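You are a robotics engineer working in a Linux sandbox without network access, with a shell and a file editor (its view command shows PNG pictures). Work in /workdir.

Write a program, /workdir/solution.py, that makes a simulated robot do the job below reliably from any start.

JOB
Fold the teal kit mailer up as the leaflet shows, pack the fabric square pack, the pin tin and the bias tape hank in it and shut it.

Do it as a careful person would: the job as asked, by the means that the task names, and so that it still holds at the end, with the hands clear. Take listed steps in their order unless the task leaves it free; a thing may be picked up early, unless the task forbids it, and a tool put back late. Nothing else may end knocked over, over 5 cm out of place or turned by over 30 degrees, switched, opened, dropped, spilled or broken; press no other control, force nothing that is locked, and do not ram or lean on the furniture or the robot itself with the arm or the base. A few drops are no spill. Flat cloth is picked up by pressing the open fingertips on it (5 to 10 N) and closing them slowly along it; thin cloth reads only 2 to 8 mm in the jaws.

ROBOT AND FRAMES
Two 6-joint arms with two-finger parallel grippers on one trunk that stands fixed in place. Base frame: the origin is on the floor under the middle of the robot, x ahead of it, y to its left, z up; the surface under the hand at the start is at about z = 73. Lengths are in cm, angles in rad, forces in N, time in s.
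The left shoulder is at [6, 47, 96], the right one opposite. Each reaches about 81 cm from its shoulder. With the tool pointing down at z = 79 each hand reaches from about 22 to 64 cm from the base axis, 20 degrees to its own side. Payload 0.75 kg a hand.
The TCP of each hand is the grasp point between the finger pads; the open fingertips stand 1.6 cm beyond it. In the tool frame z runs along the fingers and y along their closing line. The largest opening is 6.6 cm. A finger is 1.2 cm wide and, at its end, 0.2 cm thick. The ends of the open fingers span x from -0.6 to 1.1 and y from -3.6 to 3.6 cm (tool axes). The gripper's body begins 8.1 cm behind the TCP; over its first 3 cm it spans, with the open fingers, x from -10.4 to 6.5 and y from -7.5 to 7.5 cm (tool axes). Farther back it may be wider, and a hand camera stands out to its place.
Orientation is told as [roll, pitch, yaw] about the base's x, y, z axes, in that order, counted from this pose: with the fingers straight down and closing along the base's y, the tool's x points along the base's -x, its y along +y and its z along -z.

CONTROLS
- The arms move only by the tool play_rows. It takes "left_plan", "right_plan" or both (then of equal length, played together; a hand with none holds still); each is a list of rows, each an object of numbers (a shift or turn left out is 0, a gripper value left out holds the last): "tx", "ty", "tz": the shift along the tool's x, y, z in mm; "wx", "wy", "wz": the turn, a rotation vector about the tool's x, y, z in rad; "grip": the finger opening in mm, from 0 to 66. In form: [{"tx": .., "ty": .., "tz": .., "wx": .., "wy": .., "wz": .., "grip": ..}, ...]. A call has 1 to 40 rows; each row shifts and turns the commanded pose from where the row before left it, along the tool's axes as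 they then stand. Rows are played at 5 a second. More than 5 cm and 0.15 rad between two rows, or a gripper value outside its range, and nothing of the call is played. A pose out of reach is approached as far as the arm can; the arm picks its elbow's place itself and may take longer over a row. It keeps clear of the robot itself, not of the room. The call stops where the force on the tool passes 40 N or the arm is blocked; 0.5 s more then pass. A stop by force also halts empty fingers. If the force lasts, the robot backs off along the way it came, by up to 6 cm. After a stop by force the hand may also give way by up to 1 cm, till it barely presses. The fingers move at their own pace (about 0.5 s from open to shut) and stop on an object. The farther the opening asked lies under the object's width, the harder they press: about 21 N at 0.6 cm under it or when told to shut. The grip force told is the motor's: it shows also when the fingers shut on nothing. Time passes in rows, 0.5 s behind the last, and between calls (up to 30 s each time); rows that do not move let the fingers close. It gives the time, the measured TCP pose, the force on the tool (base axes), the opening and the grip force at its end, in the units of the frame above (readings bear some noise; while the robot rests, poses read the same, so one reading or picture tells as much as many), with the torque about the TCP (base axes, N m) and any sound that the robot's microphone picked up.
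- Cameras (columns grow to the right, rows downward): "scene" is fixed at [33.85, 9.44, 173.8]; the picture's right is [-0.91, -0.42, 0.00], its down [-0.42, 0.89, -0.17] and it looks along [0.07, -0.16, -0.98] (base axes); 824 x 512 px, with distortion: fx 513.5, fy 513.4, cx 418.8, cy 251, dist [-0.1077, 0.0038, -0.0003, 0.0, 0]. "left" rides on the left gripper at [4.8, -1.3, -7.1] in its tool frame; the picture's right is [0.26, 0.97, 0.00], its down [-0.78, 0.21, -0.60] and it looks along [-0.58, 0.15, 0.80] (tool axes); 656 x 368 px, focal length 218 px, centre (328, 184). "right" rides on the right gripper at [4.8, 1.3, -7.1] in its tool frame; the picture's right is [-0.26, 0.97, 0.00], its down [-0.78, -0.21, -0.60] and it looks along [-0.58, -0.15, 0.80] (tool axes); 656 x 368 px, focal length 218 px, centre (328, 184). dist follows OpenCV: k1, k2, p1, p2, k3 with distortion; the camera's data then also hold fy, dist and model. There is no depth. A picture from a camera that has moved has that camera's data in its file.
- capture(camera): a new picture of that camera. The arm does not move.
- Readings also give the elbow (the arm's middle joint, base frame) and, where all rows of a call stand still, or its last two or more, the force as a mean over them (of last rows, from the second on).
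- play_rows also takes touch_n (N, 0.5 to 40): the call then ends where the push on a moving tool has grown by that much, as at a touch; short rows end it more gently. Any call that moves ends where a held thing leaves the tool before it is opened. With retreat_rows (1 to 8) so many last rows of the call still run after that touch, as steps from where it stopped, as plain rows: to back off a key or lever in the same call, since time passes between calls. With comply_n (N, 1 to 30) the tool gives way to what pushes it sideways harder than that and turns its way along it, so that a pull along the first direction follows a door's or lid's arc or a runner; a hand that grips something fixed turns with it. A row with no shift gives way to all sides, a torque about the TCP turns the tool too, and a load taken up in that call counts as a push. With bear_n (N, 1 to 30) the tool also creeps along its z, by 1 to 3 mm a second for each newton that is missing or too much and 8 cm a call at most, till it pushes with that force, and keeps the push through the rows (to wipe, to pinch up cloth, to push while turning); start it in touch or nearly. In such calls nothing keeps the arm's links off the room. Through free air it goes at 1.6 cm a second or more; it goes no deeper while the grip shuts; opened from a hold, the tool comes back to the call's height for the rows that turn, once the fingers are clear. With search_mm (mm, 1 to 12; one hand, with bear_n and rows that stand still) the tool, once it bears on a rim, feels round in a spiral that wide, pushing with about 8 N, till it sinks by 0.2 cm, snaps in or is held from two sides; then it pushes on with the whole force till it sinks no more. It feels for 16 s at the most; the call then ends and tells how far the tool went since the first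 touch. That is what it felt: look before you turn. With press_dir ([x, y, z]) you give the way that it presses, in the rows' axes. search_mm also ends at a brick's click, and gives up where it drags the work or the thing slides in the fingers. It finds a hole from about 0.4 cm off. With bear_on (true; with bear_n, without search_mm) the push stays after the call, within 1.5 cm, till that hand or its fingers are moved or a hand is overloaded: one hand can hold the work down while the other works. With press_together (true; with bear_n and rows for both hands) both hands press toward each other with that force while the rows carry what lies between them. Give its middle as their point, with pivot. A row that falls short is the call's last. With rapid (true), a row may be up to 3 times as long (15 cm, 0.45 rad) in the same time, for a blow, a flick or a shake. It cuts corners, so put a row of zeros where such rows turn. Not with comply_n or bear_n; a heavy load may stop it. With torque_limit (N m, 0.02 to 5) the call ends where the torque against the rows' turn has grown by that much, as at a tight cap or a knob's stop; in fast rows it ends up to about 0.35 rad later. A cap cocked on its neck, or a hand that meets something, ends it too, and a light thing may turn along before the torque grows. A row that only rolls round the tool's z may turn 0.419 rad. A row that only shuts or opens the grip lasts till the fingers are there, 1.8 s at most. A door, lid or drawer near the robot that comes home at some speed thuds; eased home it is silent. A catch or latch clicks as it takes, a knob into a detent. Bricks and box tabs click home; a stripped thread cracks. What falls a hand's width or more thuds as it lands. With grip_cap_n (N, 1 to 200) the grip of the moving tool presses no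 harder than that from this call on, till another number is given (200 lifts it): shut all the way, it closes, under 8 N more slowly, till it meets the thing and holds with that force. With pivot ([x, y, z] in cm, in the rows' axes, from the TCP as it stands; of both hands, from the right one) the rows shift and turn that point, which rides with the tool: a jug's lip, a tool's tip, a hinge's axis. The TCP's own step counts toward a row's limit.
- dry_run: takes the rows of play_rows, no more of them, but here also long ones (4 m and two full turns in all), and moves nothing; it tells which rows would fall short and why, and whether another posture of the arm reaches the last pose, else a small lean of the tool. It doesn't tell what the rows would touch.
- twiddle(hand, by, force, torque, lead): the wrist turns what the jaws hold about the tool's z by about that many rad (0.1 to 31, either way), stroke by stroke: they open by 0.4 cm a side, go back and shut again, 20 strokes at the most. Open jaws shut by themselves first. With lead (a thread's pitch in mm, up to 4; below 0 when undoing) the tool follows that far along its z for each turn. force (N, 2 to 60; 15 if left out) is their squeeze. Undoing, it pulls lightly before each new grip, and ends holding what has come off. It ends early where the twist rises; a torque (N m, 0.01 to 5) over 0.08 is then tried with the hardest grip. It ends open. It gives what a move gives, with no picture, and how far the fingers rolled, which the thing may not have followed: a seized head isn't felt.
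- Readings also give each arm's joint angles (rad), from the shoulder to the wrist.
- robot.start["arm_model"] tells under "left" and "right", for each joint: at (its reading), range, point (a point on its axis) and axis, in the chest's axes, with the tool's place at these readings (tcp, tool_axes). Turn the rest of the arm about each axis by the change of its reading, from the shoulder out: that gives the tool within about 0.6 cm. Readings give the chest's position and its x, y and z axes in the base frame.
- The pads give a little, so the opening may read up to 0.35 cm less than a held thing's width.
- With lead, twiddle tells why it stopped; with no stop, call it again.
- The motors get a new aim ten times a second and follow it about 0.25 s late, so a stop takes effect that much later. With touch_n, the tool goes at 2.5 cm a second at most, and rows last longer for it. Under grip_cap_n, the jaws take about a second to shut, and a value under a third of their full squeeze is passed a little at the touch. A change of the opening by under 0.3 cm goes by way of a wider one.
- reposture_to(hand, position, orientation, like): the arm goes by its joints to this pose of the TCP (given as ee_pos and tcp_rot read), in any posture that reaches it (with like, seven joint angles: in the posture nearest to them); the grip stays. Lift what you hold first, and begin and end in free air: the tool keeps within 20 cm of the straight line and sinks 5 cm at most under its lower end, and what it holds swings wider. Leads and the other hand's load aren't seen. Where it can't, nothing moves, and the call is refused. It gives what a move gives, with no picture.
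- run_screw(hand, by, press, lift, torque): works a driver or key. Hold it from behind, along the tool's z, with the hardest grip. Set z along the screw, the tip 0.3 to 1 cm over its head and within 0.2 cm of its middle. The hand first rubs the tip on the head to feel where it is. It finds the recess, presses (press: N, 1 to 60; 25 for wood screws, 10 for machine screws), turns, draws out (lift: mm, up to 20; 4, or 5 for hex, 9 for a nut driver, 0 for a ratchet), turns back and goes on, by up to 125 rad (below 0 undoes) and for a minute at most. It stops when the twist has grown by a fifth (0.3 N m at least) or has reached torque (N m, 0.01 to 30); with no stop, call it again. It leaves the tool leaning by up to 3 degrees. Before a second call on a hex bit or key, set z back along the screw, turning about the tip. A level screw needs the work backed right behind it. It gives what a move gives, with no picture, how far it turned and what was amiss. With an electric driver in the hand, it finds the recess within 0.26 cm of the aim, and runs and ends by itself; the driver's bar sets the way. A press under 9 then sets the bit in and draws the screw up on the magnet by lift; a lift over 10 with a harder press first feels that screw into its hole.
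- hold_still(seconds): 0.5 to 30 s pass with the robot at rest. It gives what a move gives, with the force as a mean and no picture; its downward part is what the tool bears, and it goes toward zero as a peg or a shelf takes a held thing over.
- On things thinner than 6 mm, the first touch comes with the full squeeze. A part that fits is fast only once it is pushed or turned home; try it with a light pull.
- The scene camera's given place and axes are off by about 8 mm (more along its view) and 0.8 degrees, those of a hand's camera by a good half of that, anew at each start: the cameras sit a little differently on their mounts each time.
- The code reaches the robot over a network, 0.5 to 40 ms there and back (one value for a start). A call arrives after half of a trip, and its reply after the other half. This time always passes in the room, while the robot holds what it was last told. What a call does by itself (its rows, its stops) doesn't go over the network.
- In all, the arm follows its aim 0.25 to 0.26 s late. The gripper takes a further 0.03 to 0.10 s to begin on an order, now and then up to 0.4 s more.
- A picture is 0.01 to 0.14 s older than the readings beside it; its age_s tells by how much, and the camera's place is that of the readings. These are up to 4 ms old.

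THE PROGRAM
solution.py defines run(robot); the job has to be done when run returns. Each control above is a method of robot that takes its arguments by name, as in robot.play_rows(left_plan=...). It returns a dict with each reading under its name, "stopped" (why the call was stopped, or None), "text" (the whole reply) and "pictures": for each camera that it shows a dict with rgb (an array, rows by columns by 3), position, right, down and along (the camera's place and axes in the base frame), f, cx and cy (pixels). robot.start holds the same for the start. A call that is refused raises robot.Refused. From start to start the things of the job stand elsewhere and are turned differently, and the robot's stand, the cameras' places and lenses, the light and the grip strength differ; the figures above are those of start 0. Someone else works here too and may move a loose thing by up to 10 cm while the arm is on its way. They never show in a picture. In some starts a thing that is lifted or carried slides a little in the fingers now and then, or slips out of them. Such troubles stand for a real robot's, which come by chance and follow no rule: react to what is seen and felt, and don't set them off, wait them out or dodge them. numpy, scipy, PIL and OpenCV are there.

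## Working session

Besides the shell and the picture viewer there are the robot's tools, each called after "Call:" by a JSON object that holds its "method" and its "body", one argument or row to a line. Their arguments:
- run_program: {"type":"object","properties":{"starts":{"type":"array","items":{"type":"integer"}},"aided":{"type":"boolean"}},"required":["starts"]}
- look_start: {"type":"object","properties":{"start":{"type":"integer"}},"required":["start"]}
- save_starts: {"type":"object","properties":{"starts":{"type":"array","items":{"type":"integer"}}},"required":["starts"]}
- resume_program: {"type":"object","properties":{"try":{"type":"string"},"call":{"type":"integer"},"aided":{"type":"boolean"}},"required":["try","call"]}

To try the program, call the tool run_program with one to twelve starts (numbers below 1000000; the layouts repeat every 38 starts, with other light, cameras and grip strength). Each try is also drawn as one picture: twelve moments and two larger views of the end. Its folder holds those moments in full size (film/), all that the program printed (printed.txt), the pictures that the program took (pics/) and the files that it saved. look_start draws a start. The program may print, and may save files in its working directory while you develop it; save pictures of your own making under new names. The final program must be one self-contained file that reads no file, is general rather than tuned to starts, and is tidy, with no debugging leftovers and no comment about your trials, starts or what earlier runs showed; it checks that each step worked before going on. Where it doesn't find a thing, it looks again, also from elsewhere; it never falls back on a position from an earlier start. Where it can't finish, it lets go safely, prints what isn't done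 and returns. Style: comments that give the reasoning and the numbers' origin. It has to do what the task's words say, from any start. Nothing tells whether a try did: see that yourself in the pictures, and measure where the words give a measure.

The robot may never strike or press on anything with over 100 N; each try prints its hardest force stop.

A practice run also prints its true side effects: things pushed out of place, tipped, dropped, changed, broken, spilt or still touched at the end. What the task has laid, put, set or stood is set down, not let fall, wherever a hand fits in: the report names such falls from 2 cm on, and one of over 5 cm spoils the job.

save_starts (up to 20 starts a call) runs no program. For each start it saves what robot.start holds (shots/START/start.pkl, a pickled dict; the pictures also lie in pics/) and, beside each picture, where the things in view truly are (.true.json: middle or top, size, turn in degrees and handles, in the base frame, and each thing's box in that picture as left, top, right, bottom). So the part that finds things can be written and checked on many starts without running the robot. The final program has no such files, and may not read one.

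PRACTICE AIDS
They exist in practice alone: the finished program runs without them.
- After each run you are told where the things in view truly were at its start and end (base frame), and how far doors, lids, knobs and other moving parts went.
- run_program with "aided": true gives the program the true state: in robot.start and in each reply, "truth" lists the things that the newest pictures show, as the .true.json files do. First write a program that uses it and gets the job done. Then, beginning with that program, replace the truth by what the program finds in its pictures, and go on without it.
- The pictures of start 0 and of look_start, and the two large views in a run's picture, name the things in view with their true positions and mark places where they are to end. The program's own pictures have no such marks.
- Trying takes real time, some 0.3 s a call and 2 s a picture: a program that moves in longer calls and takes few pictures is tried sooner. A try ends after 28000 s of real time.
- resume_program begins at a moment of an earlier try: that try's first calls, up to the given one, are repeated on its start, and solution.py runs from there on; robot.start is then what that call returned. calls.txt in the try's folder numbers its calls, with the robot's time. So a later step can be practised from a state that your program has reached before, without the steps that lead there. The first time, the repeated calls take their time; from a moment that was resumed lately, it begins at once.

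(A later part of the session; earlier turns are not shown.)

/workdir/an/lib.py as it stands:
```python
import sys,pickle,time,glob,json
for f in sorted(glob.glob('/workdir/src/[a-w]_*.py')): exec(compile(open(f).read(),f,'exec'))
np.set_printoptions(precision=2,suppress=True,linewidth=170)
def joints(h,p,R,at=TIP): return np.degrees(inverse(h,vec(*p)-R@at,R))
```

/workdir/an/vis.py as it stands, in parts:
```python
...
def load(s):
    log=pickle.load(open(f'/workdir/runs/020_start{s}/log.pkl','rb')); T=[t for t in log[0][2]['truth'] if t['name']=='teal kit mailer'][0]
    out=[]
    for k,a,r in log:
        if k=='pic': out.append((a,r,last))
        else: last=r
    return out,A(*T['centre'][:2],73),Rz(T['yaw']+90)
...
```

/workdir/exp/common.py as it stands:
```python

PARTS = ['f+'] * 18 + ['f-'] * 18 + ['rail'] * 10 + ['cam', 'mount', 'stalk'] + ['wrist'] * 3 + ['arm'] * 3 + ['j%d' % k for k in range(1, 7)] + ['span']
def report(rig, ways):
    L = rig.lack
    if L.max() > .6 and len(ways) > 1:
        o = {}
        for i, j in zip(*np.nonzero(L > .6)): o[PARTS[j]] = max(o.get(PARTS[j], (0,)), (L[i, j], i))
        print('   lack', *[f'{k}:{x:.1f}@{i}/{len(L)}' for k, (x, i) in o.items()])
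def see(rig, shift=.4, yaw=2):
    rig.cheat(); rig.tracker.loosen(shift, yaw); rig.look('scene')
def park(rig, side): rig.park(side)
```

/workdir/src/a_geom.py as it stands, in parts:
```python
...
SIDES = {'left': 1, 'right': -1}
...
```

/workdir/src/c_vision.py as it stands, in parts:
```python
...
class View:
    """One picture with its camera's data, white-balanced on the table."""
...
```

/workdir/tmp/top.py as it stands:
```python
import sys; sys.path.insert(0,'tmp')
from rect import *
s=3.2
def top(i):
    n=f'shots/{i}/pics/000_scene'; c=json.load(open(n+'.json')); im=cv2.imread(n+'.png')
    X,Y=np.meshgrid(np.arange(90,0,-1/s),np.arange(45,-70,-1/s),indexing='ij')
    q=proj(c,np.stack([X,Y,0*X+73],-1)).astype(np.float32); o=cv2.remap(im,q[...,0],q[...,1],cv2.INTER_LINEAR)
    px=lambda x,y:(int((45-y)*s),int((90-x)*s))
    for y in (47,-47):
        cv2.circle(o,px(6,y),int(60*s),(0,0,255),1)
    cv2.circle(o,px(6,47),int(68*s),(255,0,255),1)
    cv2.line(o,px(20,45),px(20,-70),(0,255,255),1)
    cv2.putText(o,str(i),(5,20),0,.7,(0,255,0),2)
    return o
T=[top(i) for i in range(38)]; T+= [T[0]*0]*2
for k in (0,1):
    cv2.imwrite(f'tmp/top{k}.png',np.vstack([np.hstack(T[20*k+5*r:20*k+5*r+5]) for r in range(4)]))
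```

```bash
cd /workdir/an; python lay.py; cat top.py vis.py; python -c "
import cv2
for f in ('top0','top1'): print(cv2.imread(f'/workdir/tmp/{f}.png').shape)"
```

```text
 0 (37.0, -14.0, -15.0) tray [ 49.  18. -89.] | flat -12 | flap -6 | up -6 
 1 (29.2, -19.2, -5.0) tray [42.  9.  1.] | flat None | flap -21 | up -21 
 2 (31.8, -23.8, -16.0) tray [41. 13. -4.] | flat -23 | flap -17 | up -17 
 3 (29.4, -20.9, 15.0) tray [ 39.  17. 103.] | flat -15 | flap -9 | up -9 
 4 (29.0, -16.6, -16.0) tray [47.  8. 58.] | flat -19 | flap -19 | up -12 
 5 (31.8, -16.3, -13.0) tray [  52.   11. -109.] | flat -14 | flap -11 | up -8 
 6 (26.8, -5.5, -4.0) tray [ 43.  24. 172.] | flat None | flap -6 | up -6 
 7 (38.2, -17.0, -15.0) tray [  54.   14. -164.] | flat -15 | flap -15 | up 0 
 8 (32.2, -17.1, 10.0) tray [ 50.  11. -96.] | flat -17 | flap -11 | up -11 
 9 (26.6, -24.0, 17.0) tray [  46.    7. -143.] | flat -22 | flap -22 | up -9 
10 (26.9, -12.0, -5.0) tray [ 36.  23. -31.] | flat -14 | flap -8 | up -8 
11 (28.8, -15.6, 13.0) tray [ 48.  12. -86.] | flat -19 | flap -13 | up -13 
12 (38.2, -12.3, -12.0) tray [ 49.  23. 117.] | flat -7 | flap -4 | up -1 
13 (31.9, -18.2, -6.0) tray [  48.   15. -152.] | flat -14 | flap -14 | up 1 
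14 (38.6, -18.4, 1.0) tray [ 57.  10. 106.] | flat -14 | flap -14 | up 1 
15 (39.4, -20.1, 5.0) tray [  54.   11. -169.] | flat -17 | flap -17 | up 1 
16 (33.5, -4.7, 3.0) tray [54. 17. 87.] | flat -4 | flap -4 | up 0 
17 (33.5, -10.6, -16.0) tray [52. 26. 38.] | flat -2 | flap -2 | up 0 
18 (32.2, -9.1, -2.0) tray [  52.   23. -103.] | flat -4 | flap 1 | up 1 
19 (28.0, -14.3, -6.0) tray [  48.   10. -116.] | flat -16 | flap -15 | up -10 
20 (27.7, -15.2, -10.0) tray [ 41.  20. -96.] | flat -9 | flap -3 | up -3 
21 (26.5, -5.3, 12.0) tray [47. 23. 43.] | flat -6 | flap -6 | up 1 
22 (31.7, -7.5, -20.0) tray [52. 20. 76.] | flat -2 | flap -2 | up 0 
23 (27.0, -15.4, 2.0) tray [49. 18. 43.] | flat -10 | flap -10 | up 1 
24 (31.9, -24.2, 18.0) tray [  39.   13. -133.] | flat -17 | flap -15 | up -11 
25 (32.8, -15.3, 13.0) tray [41. 15. 89.] | flat -14 | flap -8 | up -8 
26 (29.1, -23.5, -23.0) tray [ 39.  10. 101.] | flat -22 | flap -16 | up -16 
27 (29.3, -9.2, -2.0) tray [37. 23. 98.] | flat -8 | flap -2 | up -2 
28 (29.2, -15.3, 28.0) tray [  47.   22. -130.] | flat -6 | flap -6 | up 1 
29 (33.6, -18.4, -5.0) tray [41. 18. 11.] | flat -19 | flap -13 | up -13 
30 (32.0, -27.4, -22.0) tray [ 45.   2. -95.] | flat -26 | flap -20 | up -20 
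31 (38.9, -23.2, 1.0) tray [ 43.  10. 105.] | flat -23 | flap -17 | up -17 
32 (26.8, -14.7, 17.0) tray [ 37.  17. 177.] | flat None | flap -13 | up -13 
33 (32.3, -17.3, -1.0) tray [ 49.  11. -97.] | flat -17 | flap -11 | up -11 
34 (36.7, -13.9, -3.0) tray [39. 24. 21.] | flat -14 | flap -8 | up -8 
35 (33.0, -15.5, 30.0) tray [ 40.  18. -87.] | flat -12 | flap -6 | up -6 
36 (32.3, -18.3, 12.0) tray [50. 12. -9.] | flat -15 | flap -15 | up 1 
37 (27.7, -20.2, 13.0) tray [ 36.  14. -35.] | flat None | flap -18 | up -18 
from lib import *
def rect(v,T,z=73.3,s=3.6):
    xs=np.arange(90,10,-1/s); ys=np.arange(42,-68,-1/s); G=np.dstack([*np.meshgrid(xs,ys,indexing='ij'),np.full((len(xs),len(ys)),z)])
    px=v.pixels(T.camera(v)[:2],G)[0].astype(np.float32); im=cv2.remap(v.data['rgb'],px[...,0],px[...,1],cv2.INTER_LINEAR)[...,::-1].copy()
    for x in range(20,90,10):
        for y in range(-60,41,10): cv2.circle(im,(int((42-y)*s),int((90-x)*s)),1,(0,0,255) if y else (255,0,0),-1)
    return im
if __name__=='__main__':
    ims=[]
    for i in map(int,sys.argv[1:]):
        st=pickle.load(open(f'../shots/{i}/start.pkl','rb')); im=rect(View('scene',st),Tracker()); cv2.putText(im,str(i),(3,18),0,.6,(0,255,255),2); ims.append(im)
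    cv2.imwrite('../tmp/a.png',np.vstack([np.hstack(ims[k:k+4]) for k in range(0,len(ims),4)]))
from kin import *
from scipy.ndimage import map_coordinates
def teal(rgb):
    f=cv2.GaussianBlur(rgb.astype(np.float32),(0,0),.6)
    return (f[...,1]-f[...,0])/(f[...,1]+f[...,0]+25)
def proj(c,Rc,pc,P):
    d=(P-pc)@Rc; z=d[...,2]; x=d[...,0]/z; y=d[...,1]/z
    if 'dist' in c:
        k1,k2,p1,p2,k3=c['dist']; r=x*x+y*y; f=1+k1*r+k2*r*r+k3*r**3
        x,y=x*f+2*p1*x*y+p2*(r+2*x*x), y*f+p1*(r+2*y*y)+2*p2*x*y
    return np.stack([c['cx']+c['f']*x-.5,c['cy']+c.get('fy',c['f'])*y-.5],-1),z
def campose(c):
    R=np.stack([c['right'],c['down'],c['along']],1); return Rot.from_matrix(R).as_matrix(),A(c['position'])
try: HALF=json.load(open('/workdir/an/half.json'))
except: HALF=[[(-11.85,1.3),(-11.85,9)],[(-11.6,9.2),(-11.6,12.3),(-10.3,14.1),(-6.4,14.1)],[(-5.3,16.5),(-5,22.4),(5,22.4),(5.3,16.5)],[(6.4,14.1),(10.3,14.1),(11.6,12.3)],[(17,13.55),(20.5,13.55)],[(23.3,7.7),(26.7,7.7)],[(28.7,5.7),(28.7,0)]]
def samples(step=.4):
    P=[];N=[];I=[];k=0
    for ch in HALF:
        for a,b in zip(ch,ch[1:]):
            a,b=A(a),A(b); L=np.linalg.norm(b-a); d=(b-a)/L; n=A(-d[1],d[0])
            for t in np.arange(.2,L-.15,step):
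                for s in (1,-1): P.append([*((a+d*t)*[1,s]),.3]); N.append([*(n*[1,s]),0]); I.append((k,t/L))
            k+=1
    return np.array(P),np.array(N),np.array(I)
def match(c,T,Rc,pc,P,N,w):
    q,z=proj(c,Rc,pc,P); q2,_=proj(c,Rc,pc,P+.05*np.cross([0,0,1],N)); q3,_=proj(c,Rc,pc,P+.05*N)
    t=q2-q; n=np.stack([t[:,1],-t[:,0]],1); n/=np.linalg.norm(n,axis=1)[:,None]; n*=np.sign(((q3-q)*n).sum(1))[:,None]
    s=np.arange(-w-2,w+2.1,.5); X=q[:,None]+s[None,:,None]*n[:,None]
    ok=(z>3)&(X.min((1,2))>1)&(X[...,0].max(1)<T.shape[1]-2)&(X[...,1].max(1)<T.shape[0]-2)
    pr=map_coordinates(T,[X[...,1],X[...,0]],order=1); G=map_coordinates(c['G'],[X[...,1],X[...,0]],order=1); Rr=map_coordinates(c['R'],[X[...,1],X[...,0]],order=1)
    g=(pr[:,:-8]-pr[:,8:])*(Rr[:,8:]>Rr[:,:-8]+8); i=g.argmax(1); j=np.arange(len(P)); ok&=g[j,i]>.15
    # half level of the linear colour difference
    D=G-Rr; off=np.zeros(len(P))
    for k in np.where(ok)[0]:
        d=D[k,i[k]:i[k]+9]; off[k]=s[i[k]]+.5*(np.clip((d-d[-1])/(d[0]-d[-1]+1e-6),0,1).sum()-.5)
    return q+off[:,None]*n,n,ok
def fit(c,P,N,ws=(30,20,12,7,4,3,3)):
    T=teal(c['rgb']); c['G']=c['rgb'][...,1].astype(float); c['R']=c['rgb'][...,0].astype(float); Rc,pc=campose(c); R_0,p_0=Rc,pc; x=np.zeros(6); ctr=P.mean(0)
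    def pose(x): d=rotv(x[:3]/50); return d@R_0, p_0+x[3:]
    for w in ws:
        m,n,ok=match(c,T,*pose(x),P,N,w)
        for it in range(4):
            r=lambda x:((proj(c,*pose(x),P[ok])[0]-m[ok])*n[ok]).sum(1)
            r0=r(x); J=np.stack([(r(x+e*1e-3)-r0)/1e-3 for e in np.eye(6)],1); W=1/(1+(r0/(w/4))**2)/(w/3)**2
            H=J.T@(J*W[:,None])+np.eye(6)*.3; x=x-np.linalg.solve(H,J.T@(W*r0)+.3*x)
    r0=r(x); return (*pose(x),r0,ok,m,np.linalg.inv(H))
def load(s):
    log=pickle.load(open(f'/workdir/runs/020_start{s}/log.pkl','rb')); T=[t for t in log[0][2]['truth'] if t['name']=='teal kit mailer'][0]
    out=[]
    for k,a,r in log:
        if k=='pic': out.append((a,r,last))
        else: last=r
    return out,A(*T['centre'][:2],73),Rz(T['yaw']+90)
def rect(c,Rc,pc,O,B,s=32):
    U,V=np.meshgrid(np.arange(30,-13,-1/s),np.arange(24,-24,-1/s),indexing='ij'); q,z=proj(c,Rc,pc,O+np.stack([U,V,0*U+.3],-1)@B.T)
    q[z<1]=-9; q=q.astype(np.float32); return cv2.remap(c['rgb'][...,::-1],q[...,0],q[...,1],cv2.INTER_LINEAR),z
if __name__=='__main__':
    P,N,I=samples(); ims=[]; num=0; den=0
    for s in (16,18):
        pics,O,B=load(s)
        for h,c,r in pics:
            Rc,pc,res,ok,m,C=fit(c,O+P@B.T,N@B.T); R_0,p_0=campose(c)
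            print(s,h,ok.sum(),'%.2f'%np.median(abs(res)),pc-p_0,np.degrees(Rot.from_matrix(Rc@R_0.T).as_rotvec()),np.sqrt(np.diag(C))[3:])
            im=c['rgb'][...,::-1].copy(); q,z=proj(c,Rc,pc,O+P@B.T)
            for a in q[z>2]: cv2.circle(im,tuple(np.clip(a,-999,999).round().astype(int).tolist()),1,(0,0,255),-1)
            if h!='scene':
                ims.append(im)
                if np.median(abs(res))<.7 and ok.sum()>60:
                    o,z=rect(c,Rc,pc,O,B); 
                    w=(o[...,1]>62).astype(np.uint8); w=(cv2.erode(cv2.morphologyEx(w,cv2.MORPH_CLOSE,np.ones((21,21))),np.ones((9,9)))/np.maximum(z,5)**4).astype(np.float32)
                    num=num+o*w[...,None]; den=den+w
    cv2.imwrite('../tmp/a.png',np.vstack([np.hstack(ims[3*r:3*r+3]) for r in range(4)]))
    o=(num/(den[...,None]+1e-12)).astype(np.uint8); cv2.imwrite('../tmp/mosaic.png',o)
(1152, 1840, 3)
(1152, 1840, 3)
```

View /workdir/tmp/top0.png

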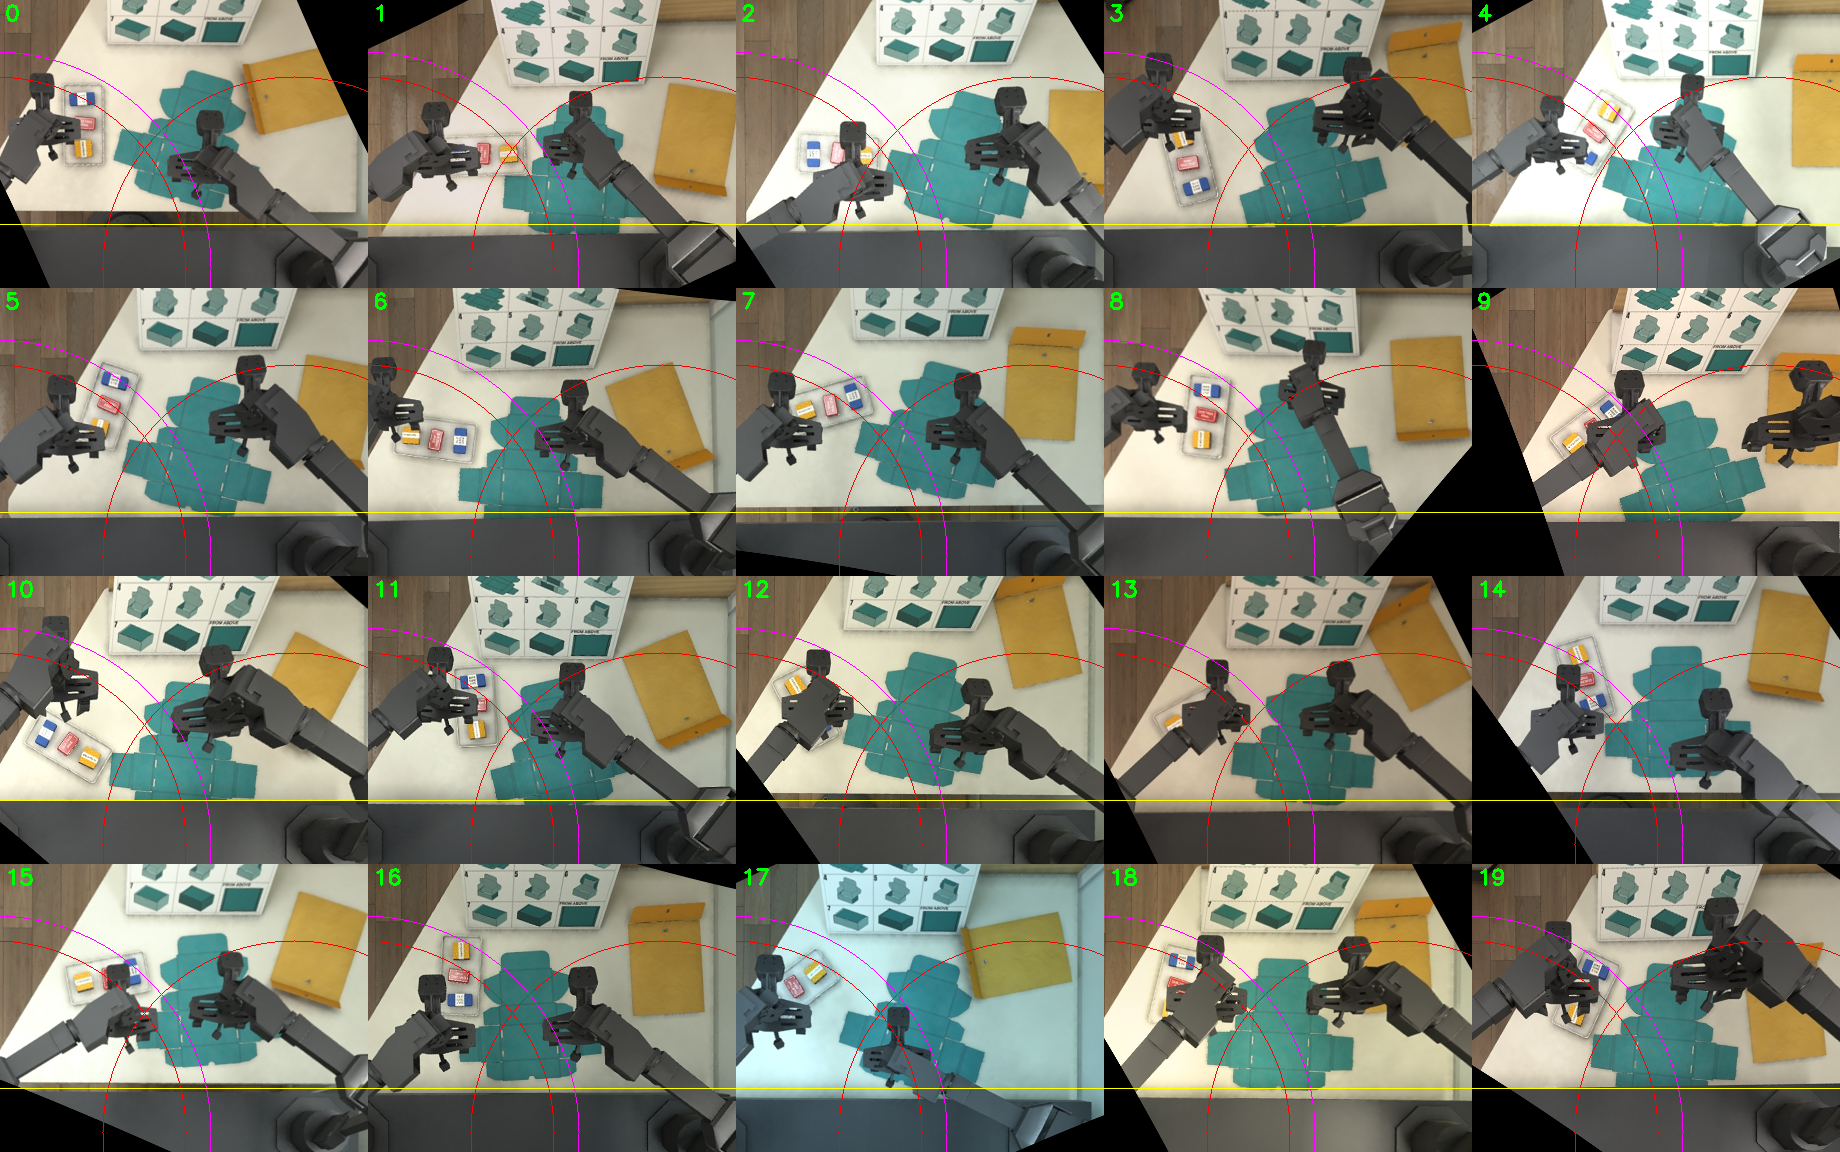

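```bash
cd /workdir/an; cat > q.py <<'EOF'
from lib import *
ims={n:[] for n in ('fabric square pack','pin tin','bias tape hank')}
for i in range(38):
    st=pickle.load(open(f'../shots/{i}/start.pkl','rb'))
    for cam in ('left','scene'):
        v=View(cam,st)
        for t in json.load(open(f'../shots/{i}/pics/000_{cam}.true.json'))['things']:
            if t['name'] in ims and 'box' in t:
                l,tp,r,b=t['box']; cx,cy=(l+r)//2,(tp+b)//2; h=max(r-l,b-tp)*3//4
                if min(cx,cy)<h or cx+h>v.rgb.shape[1] or cy+h>v.rgb.shape[0]: continue
                ims[t['name']].append(cv2.resize((v.rgb[cy-h:cy+h,cx-h:cx+h,::-1]*200).clip(0,255).astype(np.uint8),(100,100),interpolation=cv2.INTER_CUBIC))
rows=[np.hstack(v[k*16:k*16+16]) for v in ims.values() for k in range(2)]
cv2.imwrite('../tmp/a.png',np.vstack(rows)); print([len(v) for v in ims.values()])
print(np.array([pickle.load(open(f'../shots/{i}/start.pkl','rb'))['pictures']['scene']['position'] for i in range(38)]).T.round())
for h in SIDES:
    P=np.array([[*(lambda s:(*s[h+'_ee_pos'],*s[h+'_tcp_rot']))(pickle.load(open(f'../shots/{i}/start.pkl','rb')))] for i in range(38)]); print(P.min(0),P.max(0))
EOF
python q.py
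```

```text
[72, 73, 68]
[[ 34.  22.  25.   9.   9.  17.  22.  25.  12.  18.   5.  18.  22.  23.  32.   0.  28.  26.  21.   6.  10.  16.  29.  16.  11.   6. -10.   8.  23.   7.  11.  32.  11.
   14.  29.   5.  24.  -1.]
 [  9. -19.   1.  -1. -27.  -3.  10.   0. -46.  21.  21.  -5.  25.  15.   8.  13.   6.   1.  29.  10.  10. -11.  20.  15.  17.   3. -32.  13.  14.  -8. -16.  -6.   6.
  -11.  18.  -1. -21.   3.]
 [174. 175. 176. 172. 207. 174. 177. 175. 201. 169. 173. 171. 171. 175. 172. 202. 173. 175. 170. 169. 171. 175. 171. 174. 208. 169. 199. 172. 174. 172. 169. 177. 176.
  171. 178. 170. 174. 172.]]
[27.69  5.53 95.37  0.01  0.01 -0.01] [ 42.59  35.49 106.16   0.02   0.02   0.  ]
[ 27.17 -36.41  93.42  -0.02   0.01   0.  ] [ 45.71  -4.31 106.27  -0.01   0.02   0.01]
```

View /workdir/tmp/a.png

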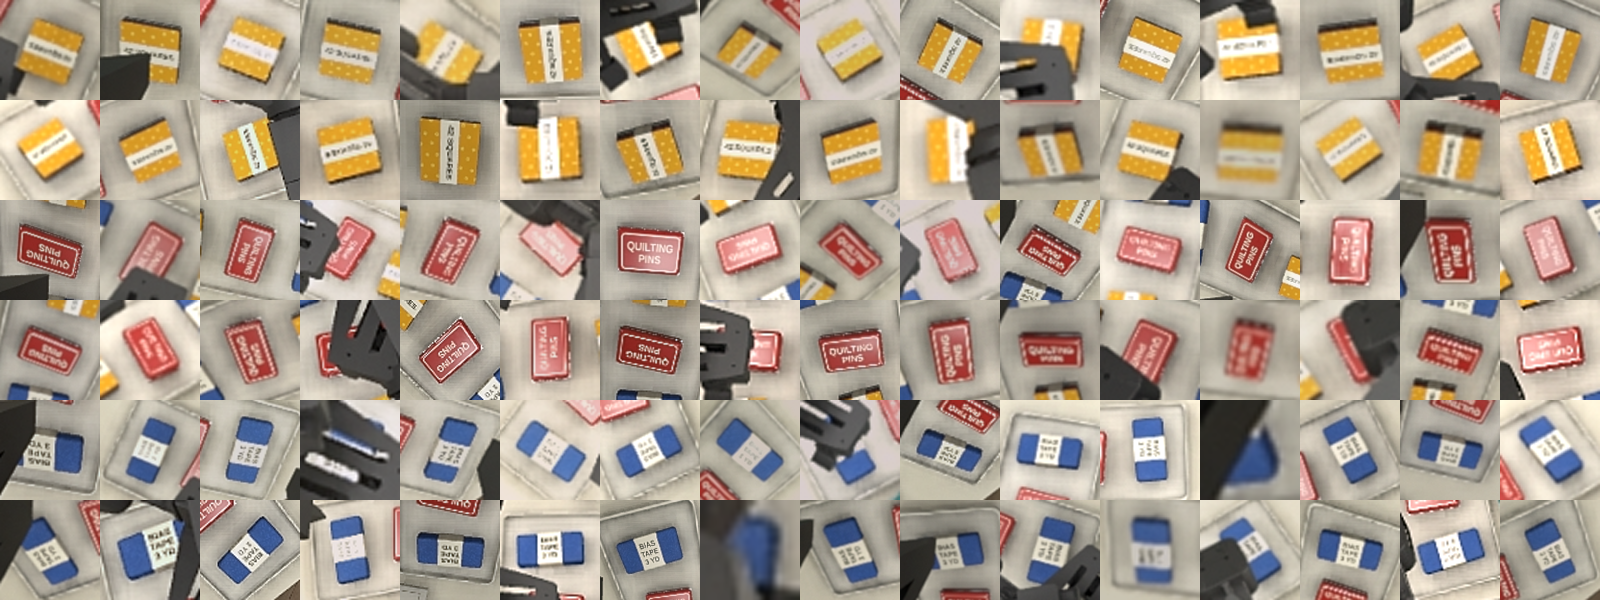

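```bash
cd /workdir; ls; wc -l src/*.py exp/common.py; cat build.py; cat src/a_geom.py src/b_model.py
```

```text
an
build.py
dev
exp
pics
runs
shots
solution.py
src
start0
tmp
  117 src/a_geom.py
  101 src/b_model.py
  257 src/c_vision.py
  103 src/d_arms.py
  120 src/e_plan.py
  124 src/f_rig.py
  288 src/g_fold.py
   15 src/w_tmp.py
   69 src/x_dev.py
   11 exp/common.py
 1205 total
"""build.py exp [run call]: solution.py = library + dev hooks + experiment"""
import sys,glob,pickle
src=''.join(open(f).read() for f in sorted(glob.glob('/workdir/src/[a-w]_*.py')))
cp=''
if len(sys.argv)>2:
    cp=pickle.load(open(glob.glob(f'/workdir/runs/{sys.argv[2]}*')[0]+'/marks.pkl','rb'))[int(sys.argv[3])]
src+=f'CHECKPOINT = {cp!r}\n'+open('/workdir/src/x_dev.py').read()+open('/workdir/exp/common.py').read()+open(f'/workdir/exp/{sys.argv[1]}.py').read()
compile(src,'s','exec'); open('/workdir/solution.py','w').write(src)
import re
from dataclasses import dataclass, field, replace
from functools import partial

import cv2
import numpy as np
from scipy.ndimage import map_coordinates
from scipy.spatial.distance import cdist
from scipy.spatial.transform import Rotation

# ---------------------------------------------------------------- geometry

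X, Y, Z = np.eye(3)
SIDES = {'left': 1, 'right': -1}
OTHER = {'left': 'right', 'right': 'left'}


def vec(*numbers):
    return np.array(numbers, float)


def unit(v):
    return v / np.linalg.norm(v)


def sind(degrees):
    return np.sin(np.radians(degrees))


def cosd(degrees):
    return np.cos(np.radians(degrees))


def spin(rotvec):
    """Rotation matrix of a rotation vector (rad)."""
    return cv2.Rodrigues(np.array(rotvec, float))[0]


def turn(axis, degrees):
    return spin(np.radians(degrees) * axis)


def rotvec_of(matrix):
    return Rotation.from_matrix(matrix).as_rotvec()


def attitude(yaw=0, du=0, dv=0):
    """Tool axes: fingers down and closing along the second axis, turned by yaw,
    then leaned so that the hand's body moves du and dv degrees along the first two axes."""
    return spin(np.radians([-dv, du, 0])) @ turn(Z, yaw) @ np.diag([-1., 1., -1.])


# ---------------------------------------------------------------- arm kinematics

# Link sizes as robot.start['arm_model'] gives them (cm). The model's third joint is a dummy.
UPPER_ARM, FOREARM, HAND = vec(5.955, 0, 30), 30., 20.
# The usable ranges. Near the straight elbow (0.196) and wrist (0) small moves need wild joint turns,
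# and the shoulder keeps 0.05 in reserve for pressing.
JOINT_LOW = vec(-3., -1.8, .55, -3., .2, -3.)
JOINT_HIGH = vec(3., 1.17, 3.05, 3., 2.15, 3.)
JOINT_RESERVE, LONGEST_SPAN = .08, 59.3
LINK_TO_TOOL = np.array([[0, 0, 1.], [0, 1, 0], [-1, 0, 0]])


def shoulder(side):
    return vec(6, 47 * SIDES[side], 96)


def read_joints(side, reading):
    """The six joint angles, signed so that both arms share one model."""
    q = np.array(reading[side + '_joint angles'])[[0, 1, 3, 4, 5, 6]]
    return q * [-1, 1, 1, -1, 1, -1] if side == 'left' else q


def forward(side, q):
    """TCP, tool axes, and a point on and the direction of each joint's axis."""
    base = spin(q[0] * Z)
    upper = base @ spin(q[1] * Y)
    fore = upper @ spin((q[2] - np.pi / 2) * Y)
    rolled = fore @ spin(q[3] * X)
    hand = rolled @ spin(q[4] * Y)
    top = shoulder(side)
    elbow = top + upper @ UPPER_ARM
    wrist = elbow + FOREARM * fore[:, 0]
    points = np.array([top, top, elbow, wrist, wrist, wrist])
    axes = np.array([Z, base[:, 1], base[:, 1], fore[:, 0], rolled[:, 1], hand[:, 0]])
    return wrist + HAND * hand[:, 0], hand @ spin(q[5] * X) @ LINK_TO_TOOL, points, axes


def inverse(side, tcp, axes, near=None):
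    """Joint angles for a tool pose; of the wrist's two solutions the one closer to near."""
    wrist = tcp - HAND * axes[:, 2] - shoulder(side)
    upper = np.linalg.norm(UPPER_ARM)
    span = min(np.linalg.norm(wrist), upper + FOREARM - 1e-3)
    azimuth = np.arctan2(wrist[1], wrist[0])
    slope = np.arctan2(wrist[2], np.hypot(*wrist[:2]))
    upper_slope = slope + np.arccos((upper ** 2 + span ** 2 - FOREARM ** 2) / (2 * upper * span))
    fore_slope = slope - np.arccos((FOREARM ** 2 + span ** 2 - upper ** 2) / (2 * FOREARM * span))
    fore = spin(azimuth * Z) @ spin(-fore_slope * Y)
    along = fore.T @ axes[:, 2]
    pitch, roll = np.arccos(np.clip(along[0], -1, 1)), np.arctan2(along[1], -along[2])
    across = (fore @ spin(roll * X) @ spin(pitch * Y)).T @ axes[:, 1]
    lift = np.arctan2(UPPER_ARM[2], UPPER_ARM[0]) - upper_slope
    q = vec(azimuth, lift, np.pi / 2 - fore_slope - lift, roll, pitch, np.arctan2(across[2], across[1]))
    if near is None:
        return q
    flipped = q * [1, 1, 1, 1, -1, 1] + [0, 0, 0, np.pi, 0, np.pi]
    return min((near + (k - near + np.pi) % (2 * np.pi) - np.pi for k in (q, flipped)),
               key=lambda k: np.abs(k - near).sum())


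def joint_margin(side, tcp, axes):
    """How far (rad) the tightest joint is from its limit at this pose; below 0 is out of reach."""
    q = inverse(side, tcp, axes)
    return min((q - JOINT_LOW).min(), (JOINT_HIGH - q).min())


# ---------------------------------------------------------------- the mailer's shape

# Mailer frame: origin on the table under the middle of the base, u toward the lid, v to the left.
# The outlines (cm) were measured on the flat blank. The creases lie in the card's middle plane.
TABLE_Z, CARD = 73., .3


class Panel:
    def __init__(self, name, parent, hinge, outward, outline):
        self.name, self.parent = name, parent
        self.hinge, self.outward = vec(*hinge, CARD / 2), vec(*outward, 0)
        self.axis = np.cross(self.outward, Z)  # a positive angle folds the panel up
        corners = np.array([(u, v, CARD / 2) for u, v in outline])
        if np.cross(corners[1] - corners[0], corners[2] - corners[1])[2] < 0:
            corners = corners[::-1]
        self.corners = corners
        self.edges = np.roll(corners, -1, 0) - corners
        self.normals = np.array([unit(np.cross(edge, Z)) for edge in self.edges])

    def on_crease(self, *points):
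        return self.parent and all(abs((p - self.hinge) @ self.outward) < .01 for p in points)


def make_panels():
    def both(half):
        return half + [(u, -v) for u, v in reversed(half)]

    panels = [Panel('base', None, (0, 0), (1, 0), both([(-5.65, 9.3), (5.65, 9.3)])),
              Panel('front', 'base', (-5.65, 0), (-1, 0), both([(-11.85, 9), (-5.65, 9)])),
              Panel('back', 'base', (5.65, 0), (1, 0), both([(5.65, 9), (12, 9)])),
              Panel('lid', 'back', (12, 0), (1, 0), both([(12, 8.2), (23.05, 8.2)])),
              Panel('tuck', 'lid', (23.05, 0), (1, 0),
                    both([(23.05, 7.75), (26.55, 7.75), (27.65, 7.45), (28.45, 6.65), (28.75, 5.55)]))]
    for side, s in SIDES.items():
        for name, parent, crease, outline in (
                ('front ear', 'front', 9, [(-11.65, 9), (-11.52, 11.65), (-10.17, 14.13),
                                           (-6.35, 14.13), (-6, 13.8), (-6, 9)]),
                ('back ear', 'back', 9, [(11.75, 9), (11.6, 11.7), (10.2, 14.13),
                                         (6.35, 14.13), (6, 13.8), (6, 9)]),
                ('outer', 'base', 9.3, [(-5.77, 9.3), (-5.77, 15.65), (5.77, 15.65), (5.77, 9.3)]),
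                ('top', side + ' outer', 15.65, [(-5.35, 15.65), (-5.33, 16.4), (5.33, 16.4), (5.35, 15.65)]),
                ('inner', side + ' top', 16.4, [(-5.33, 16.4), (-5.02, 22.37), (5.02, 22.37), (5.33, 16.4)]),
                ('wing', 'lid', 8.2, [(12.25, 8.2), (12.7, 9.6), (13.4, 10.7), (14.4, 11.7), (15.6, 12.65),
                                      (17, 13.57), (20.5, 13.57), (22.38, 8.2)])):
            panels.append(Panel(f'{side} {name}', parent, (0, s * crease), (0, s), [(u, s * v) for u, v in outline]))
    return panels


PANELS = make_panels()
INDEX = {panel.name: i for i, panel in enumerate(PANELS)}


def lineage(i):
    """The panel's number and those of all panels between it and the base."""
    return [i] + lineage(INDEX[PANELS[i].parent]) if i else []


CARRIED_BY = np.array([[j in lineage(i) for j in range(len(PANELS))] for i in range(len(PANELS))])


def edge_samples(step=.4):
    """Points on all cut edges and creases: panel, place, outward normal, and whether it is a cut."""
    samples = []
    for i, panel in enumerate(PANELS):
        children = [p for p in PANELS if p.parent == panel.name]
        for start, edge, normal in zip(panel.corners, panel.edges, panel.normals):
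            if any(child.on_crease(start, start + edge) for child in children):
                continue
            count = max(1, int(np.linalg.norm(edge) / step))
            for point in start + np.outer((np.arange(count) + .5) / count, edge):
                in_notch = point[0] < -11 and abs(point[1]) < 1.3
                on_tab = abs(point[1]) > 22.3 and 1.8 < abs(point[0]) < 4.1
                if panel.on_crease(start, start + edge):
                    samples += [(i, point, normal, False), (i, point, -normal, False)]
                elif not in_notch and not on_tab:
                    samples.append((i, point, normal, True))
    return [np.array(column) for column in zip(*samples)]


def place_panels(origin, axes, angles):
    """Rotation and shift that take each panel from the flat blank to its place."""
    rotations, shifts = [axes], [origin]
    for panel, angle in zip(PANELS[1:], angles[1:]):
        parent = INDEX[panel.parent]
        rotation = rotations[parent] @ turn(panel.axis, angle)
        rotations.append(rotation)
        shifts.append(shifts[parent] + (rotations[parent] - rotation) @ panel.hinge)
    return np.array(rotations), np.array(shifts)


def cast_rays(placed, eye, points, grow=0.):
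    """For each panel and point: where the ray from the eye meets the panel (1 = at the point), or inf."""
    hits = []
    for panel, rotation, shift in zip(PANELS, *placed):
        start, ways = (eye - shift) @ rotation, (points - eye) @ rotation
        t = (CARD / 2 - start[2]) / (ways[:, 2] + 1e-12)
        beyond = (start + t[:, None] * ways) @ panel.normals.T - (panel.corners * panel.normals).sum(1)
        hits.append(np.where((t > 0) & (beyond.max(1) < grow), t, np.inf))
    return np.array(hits)
```

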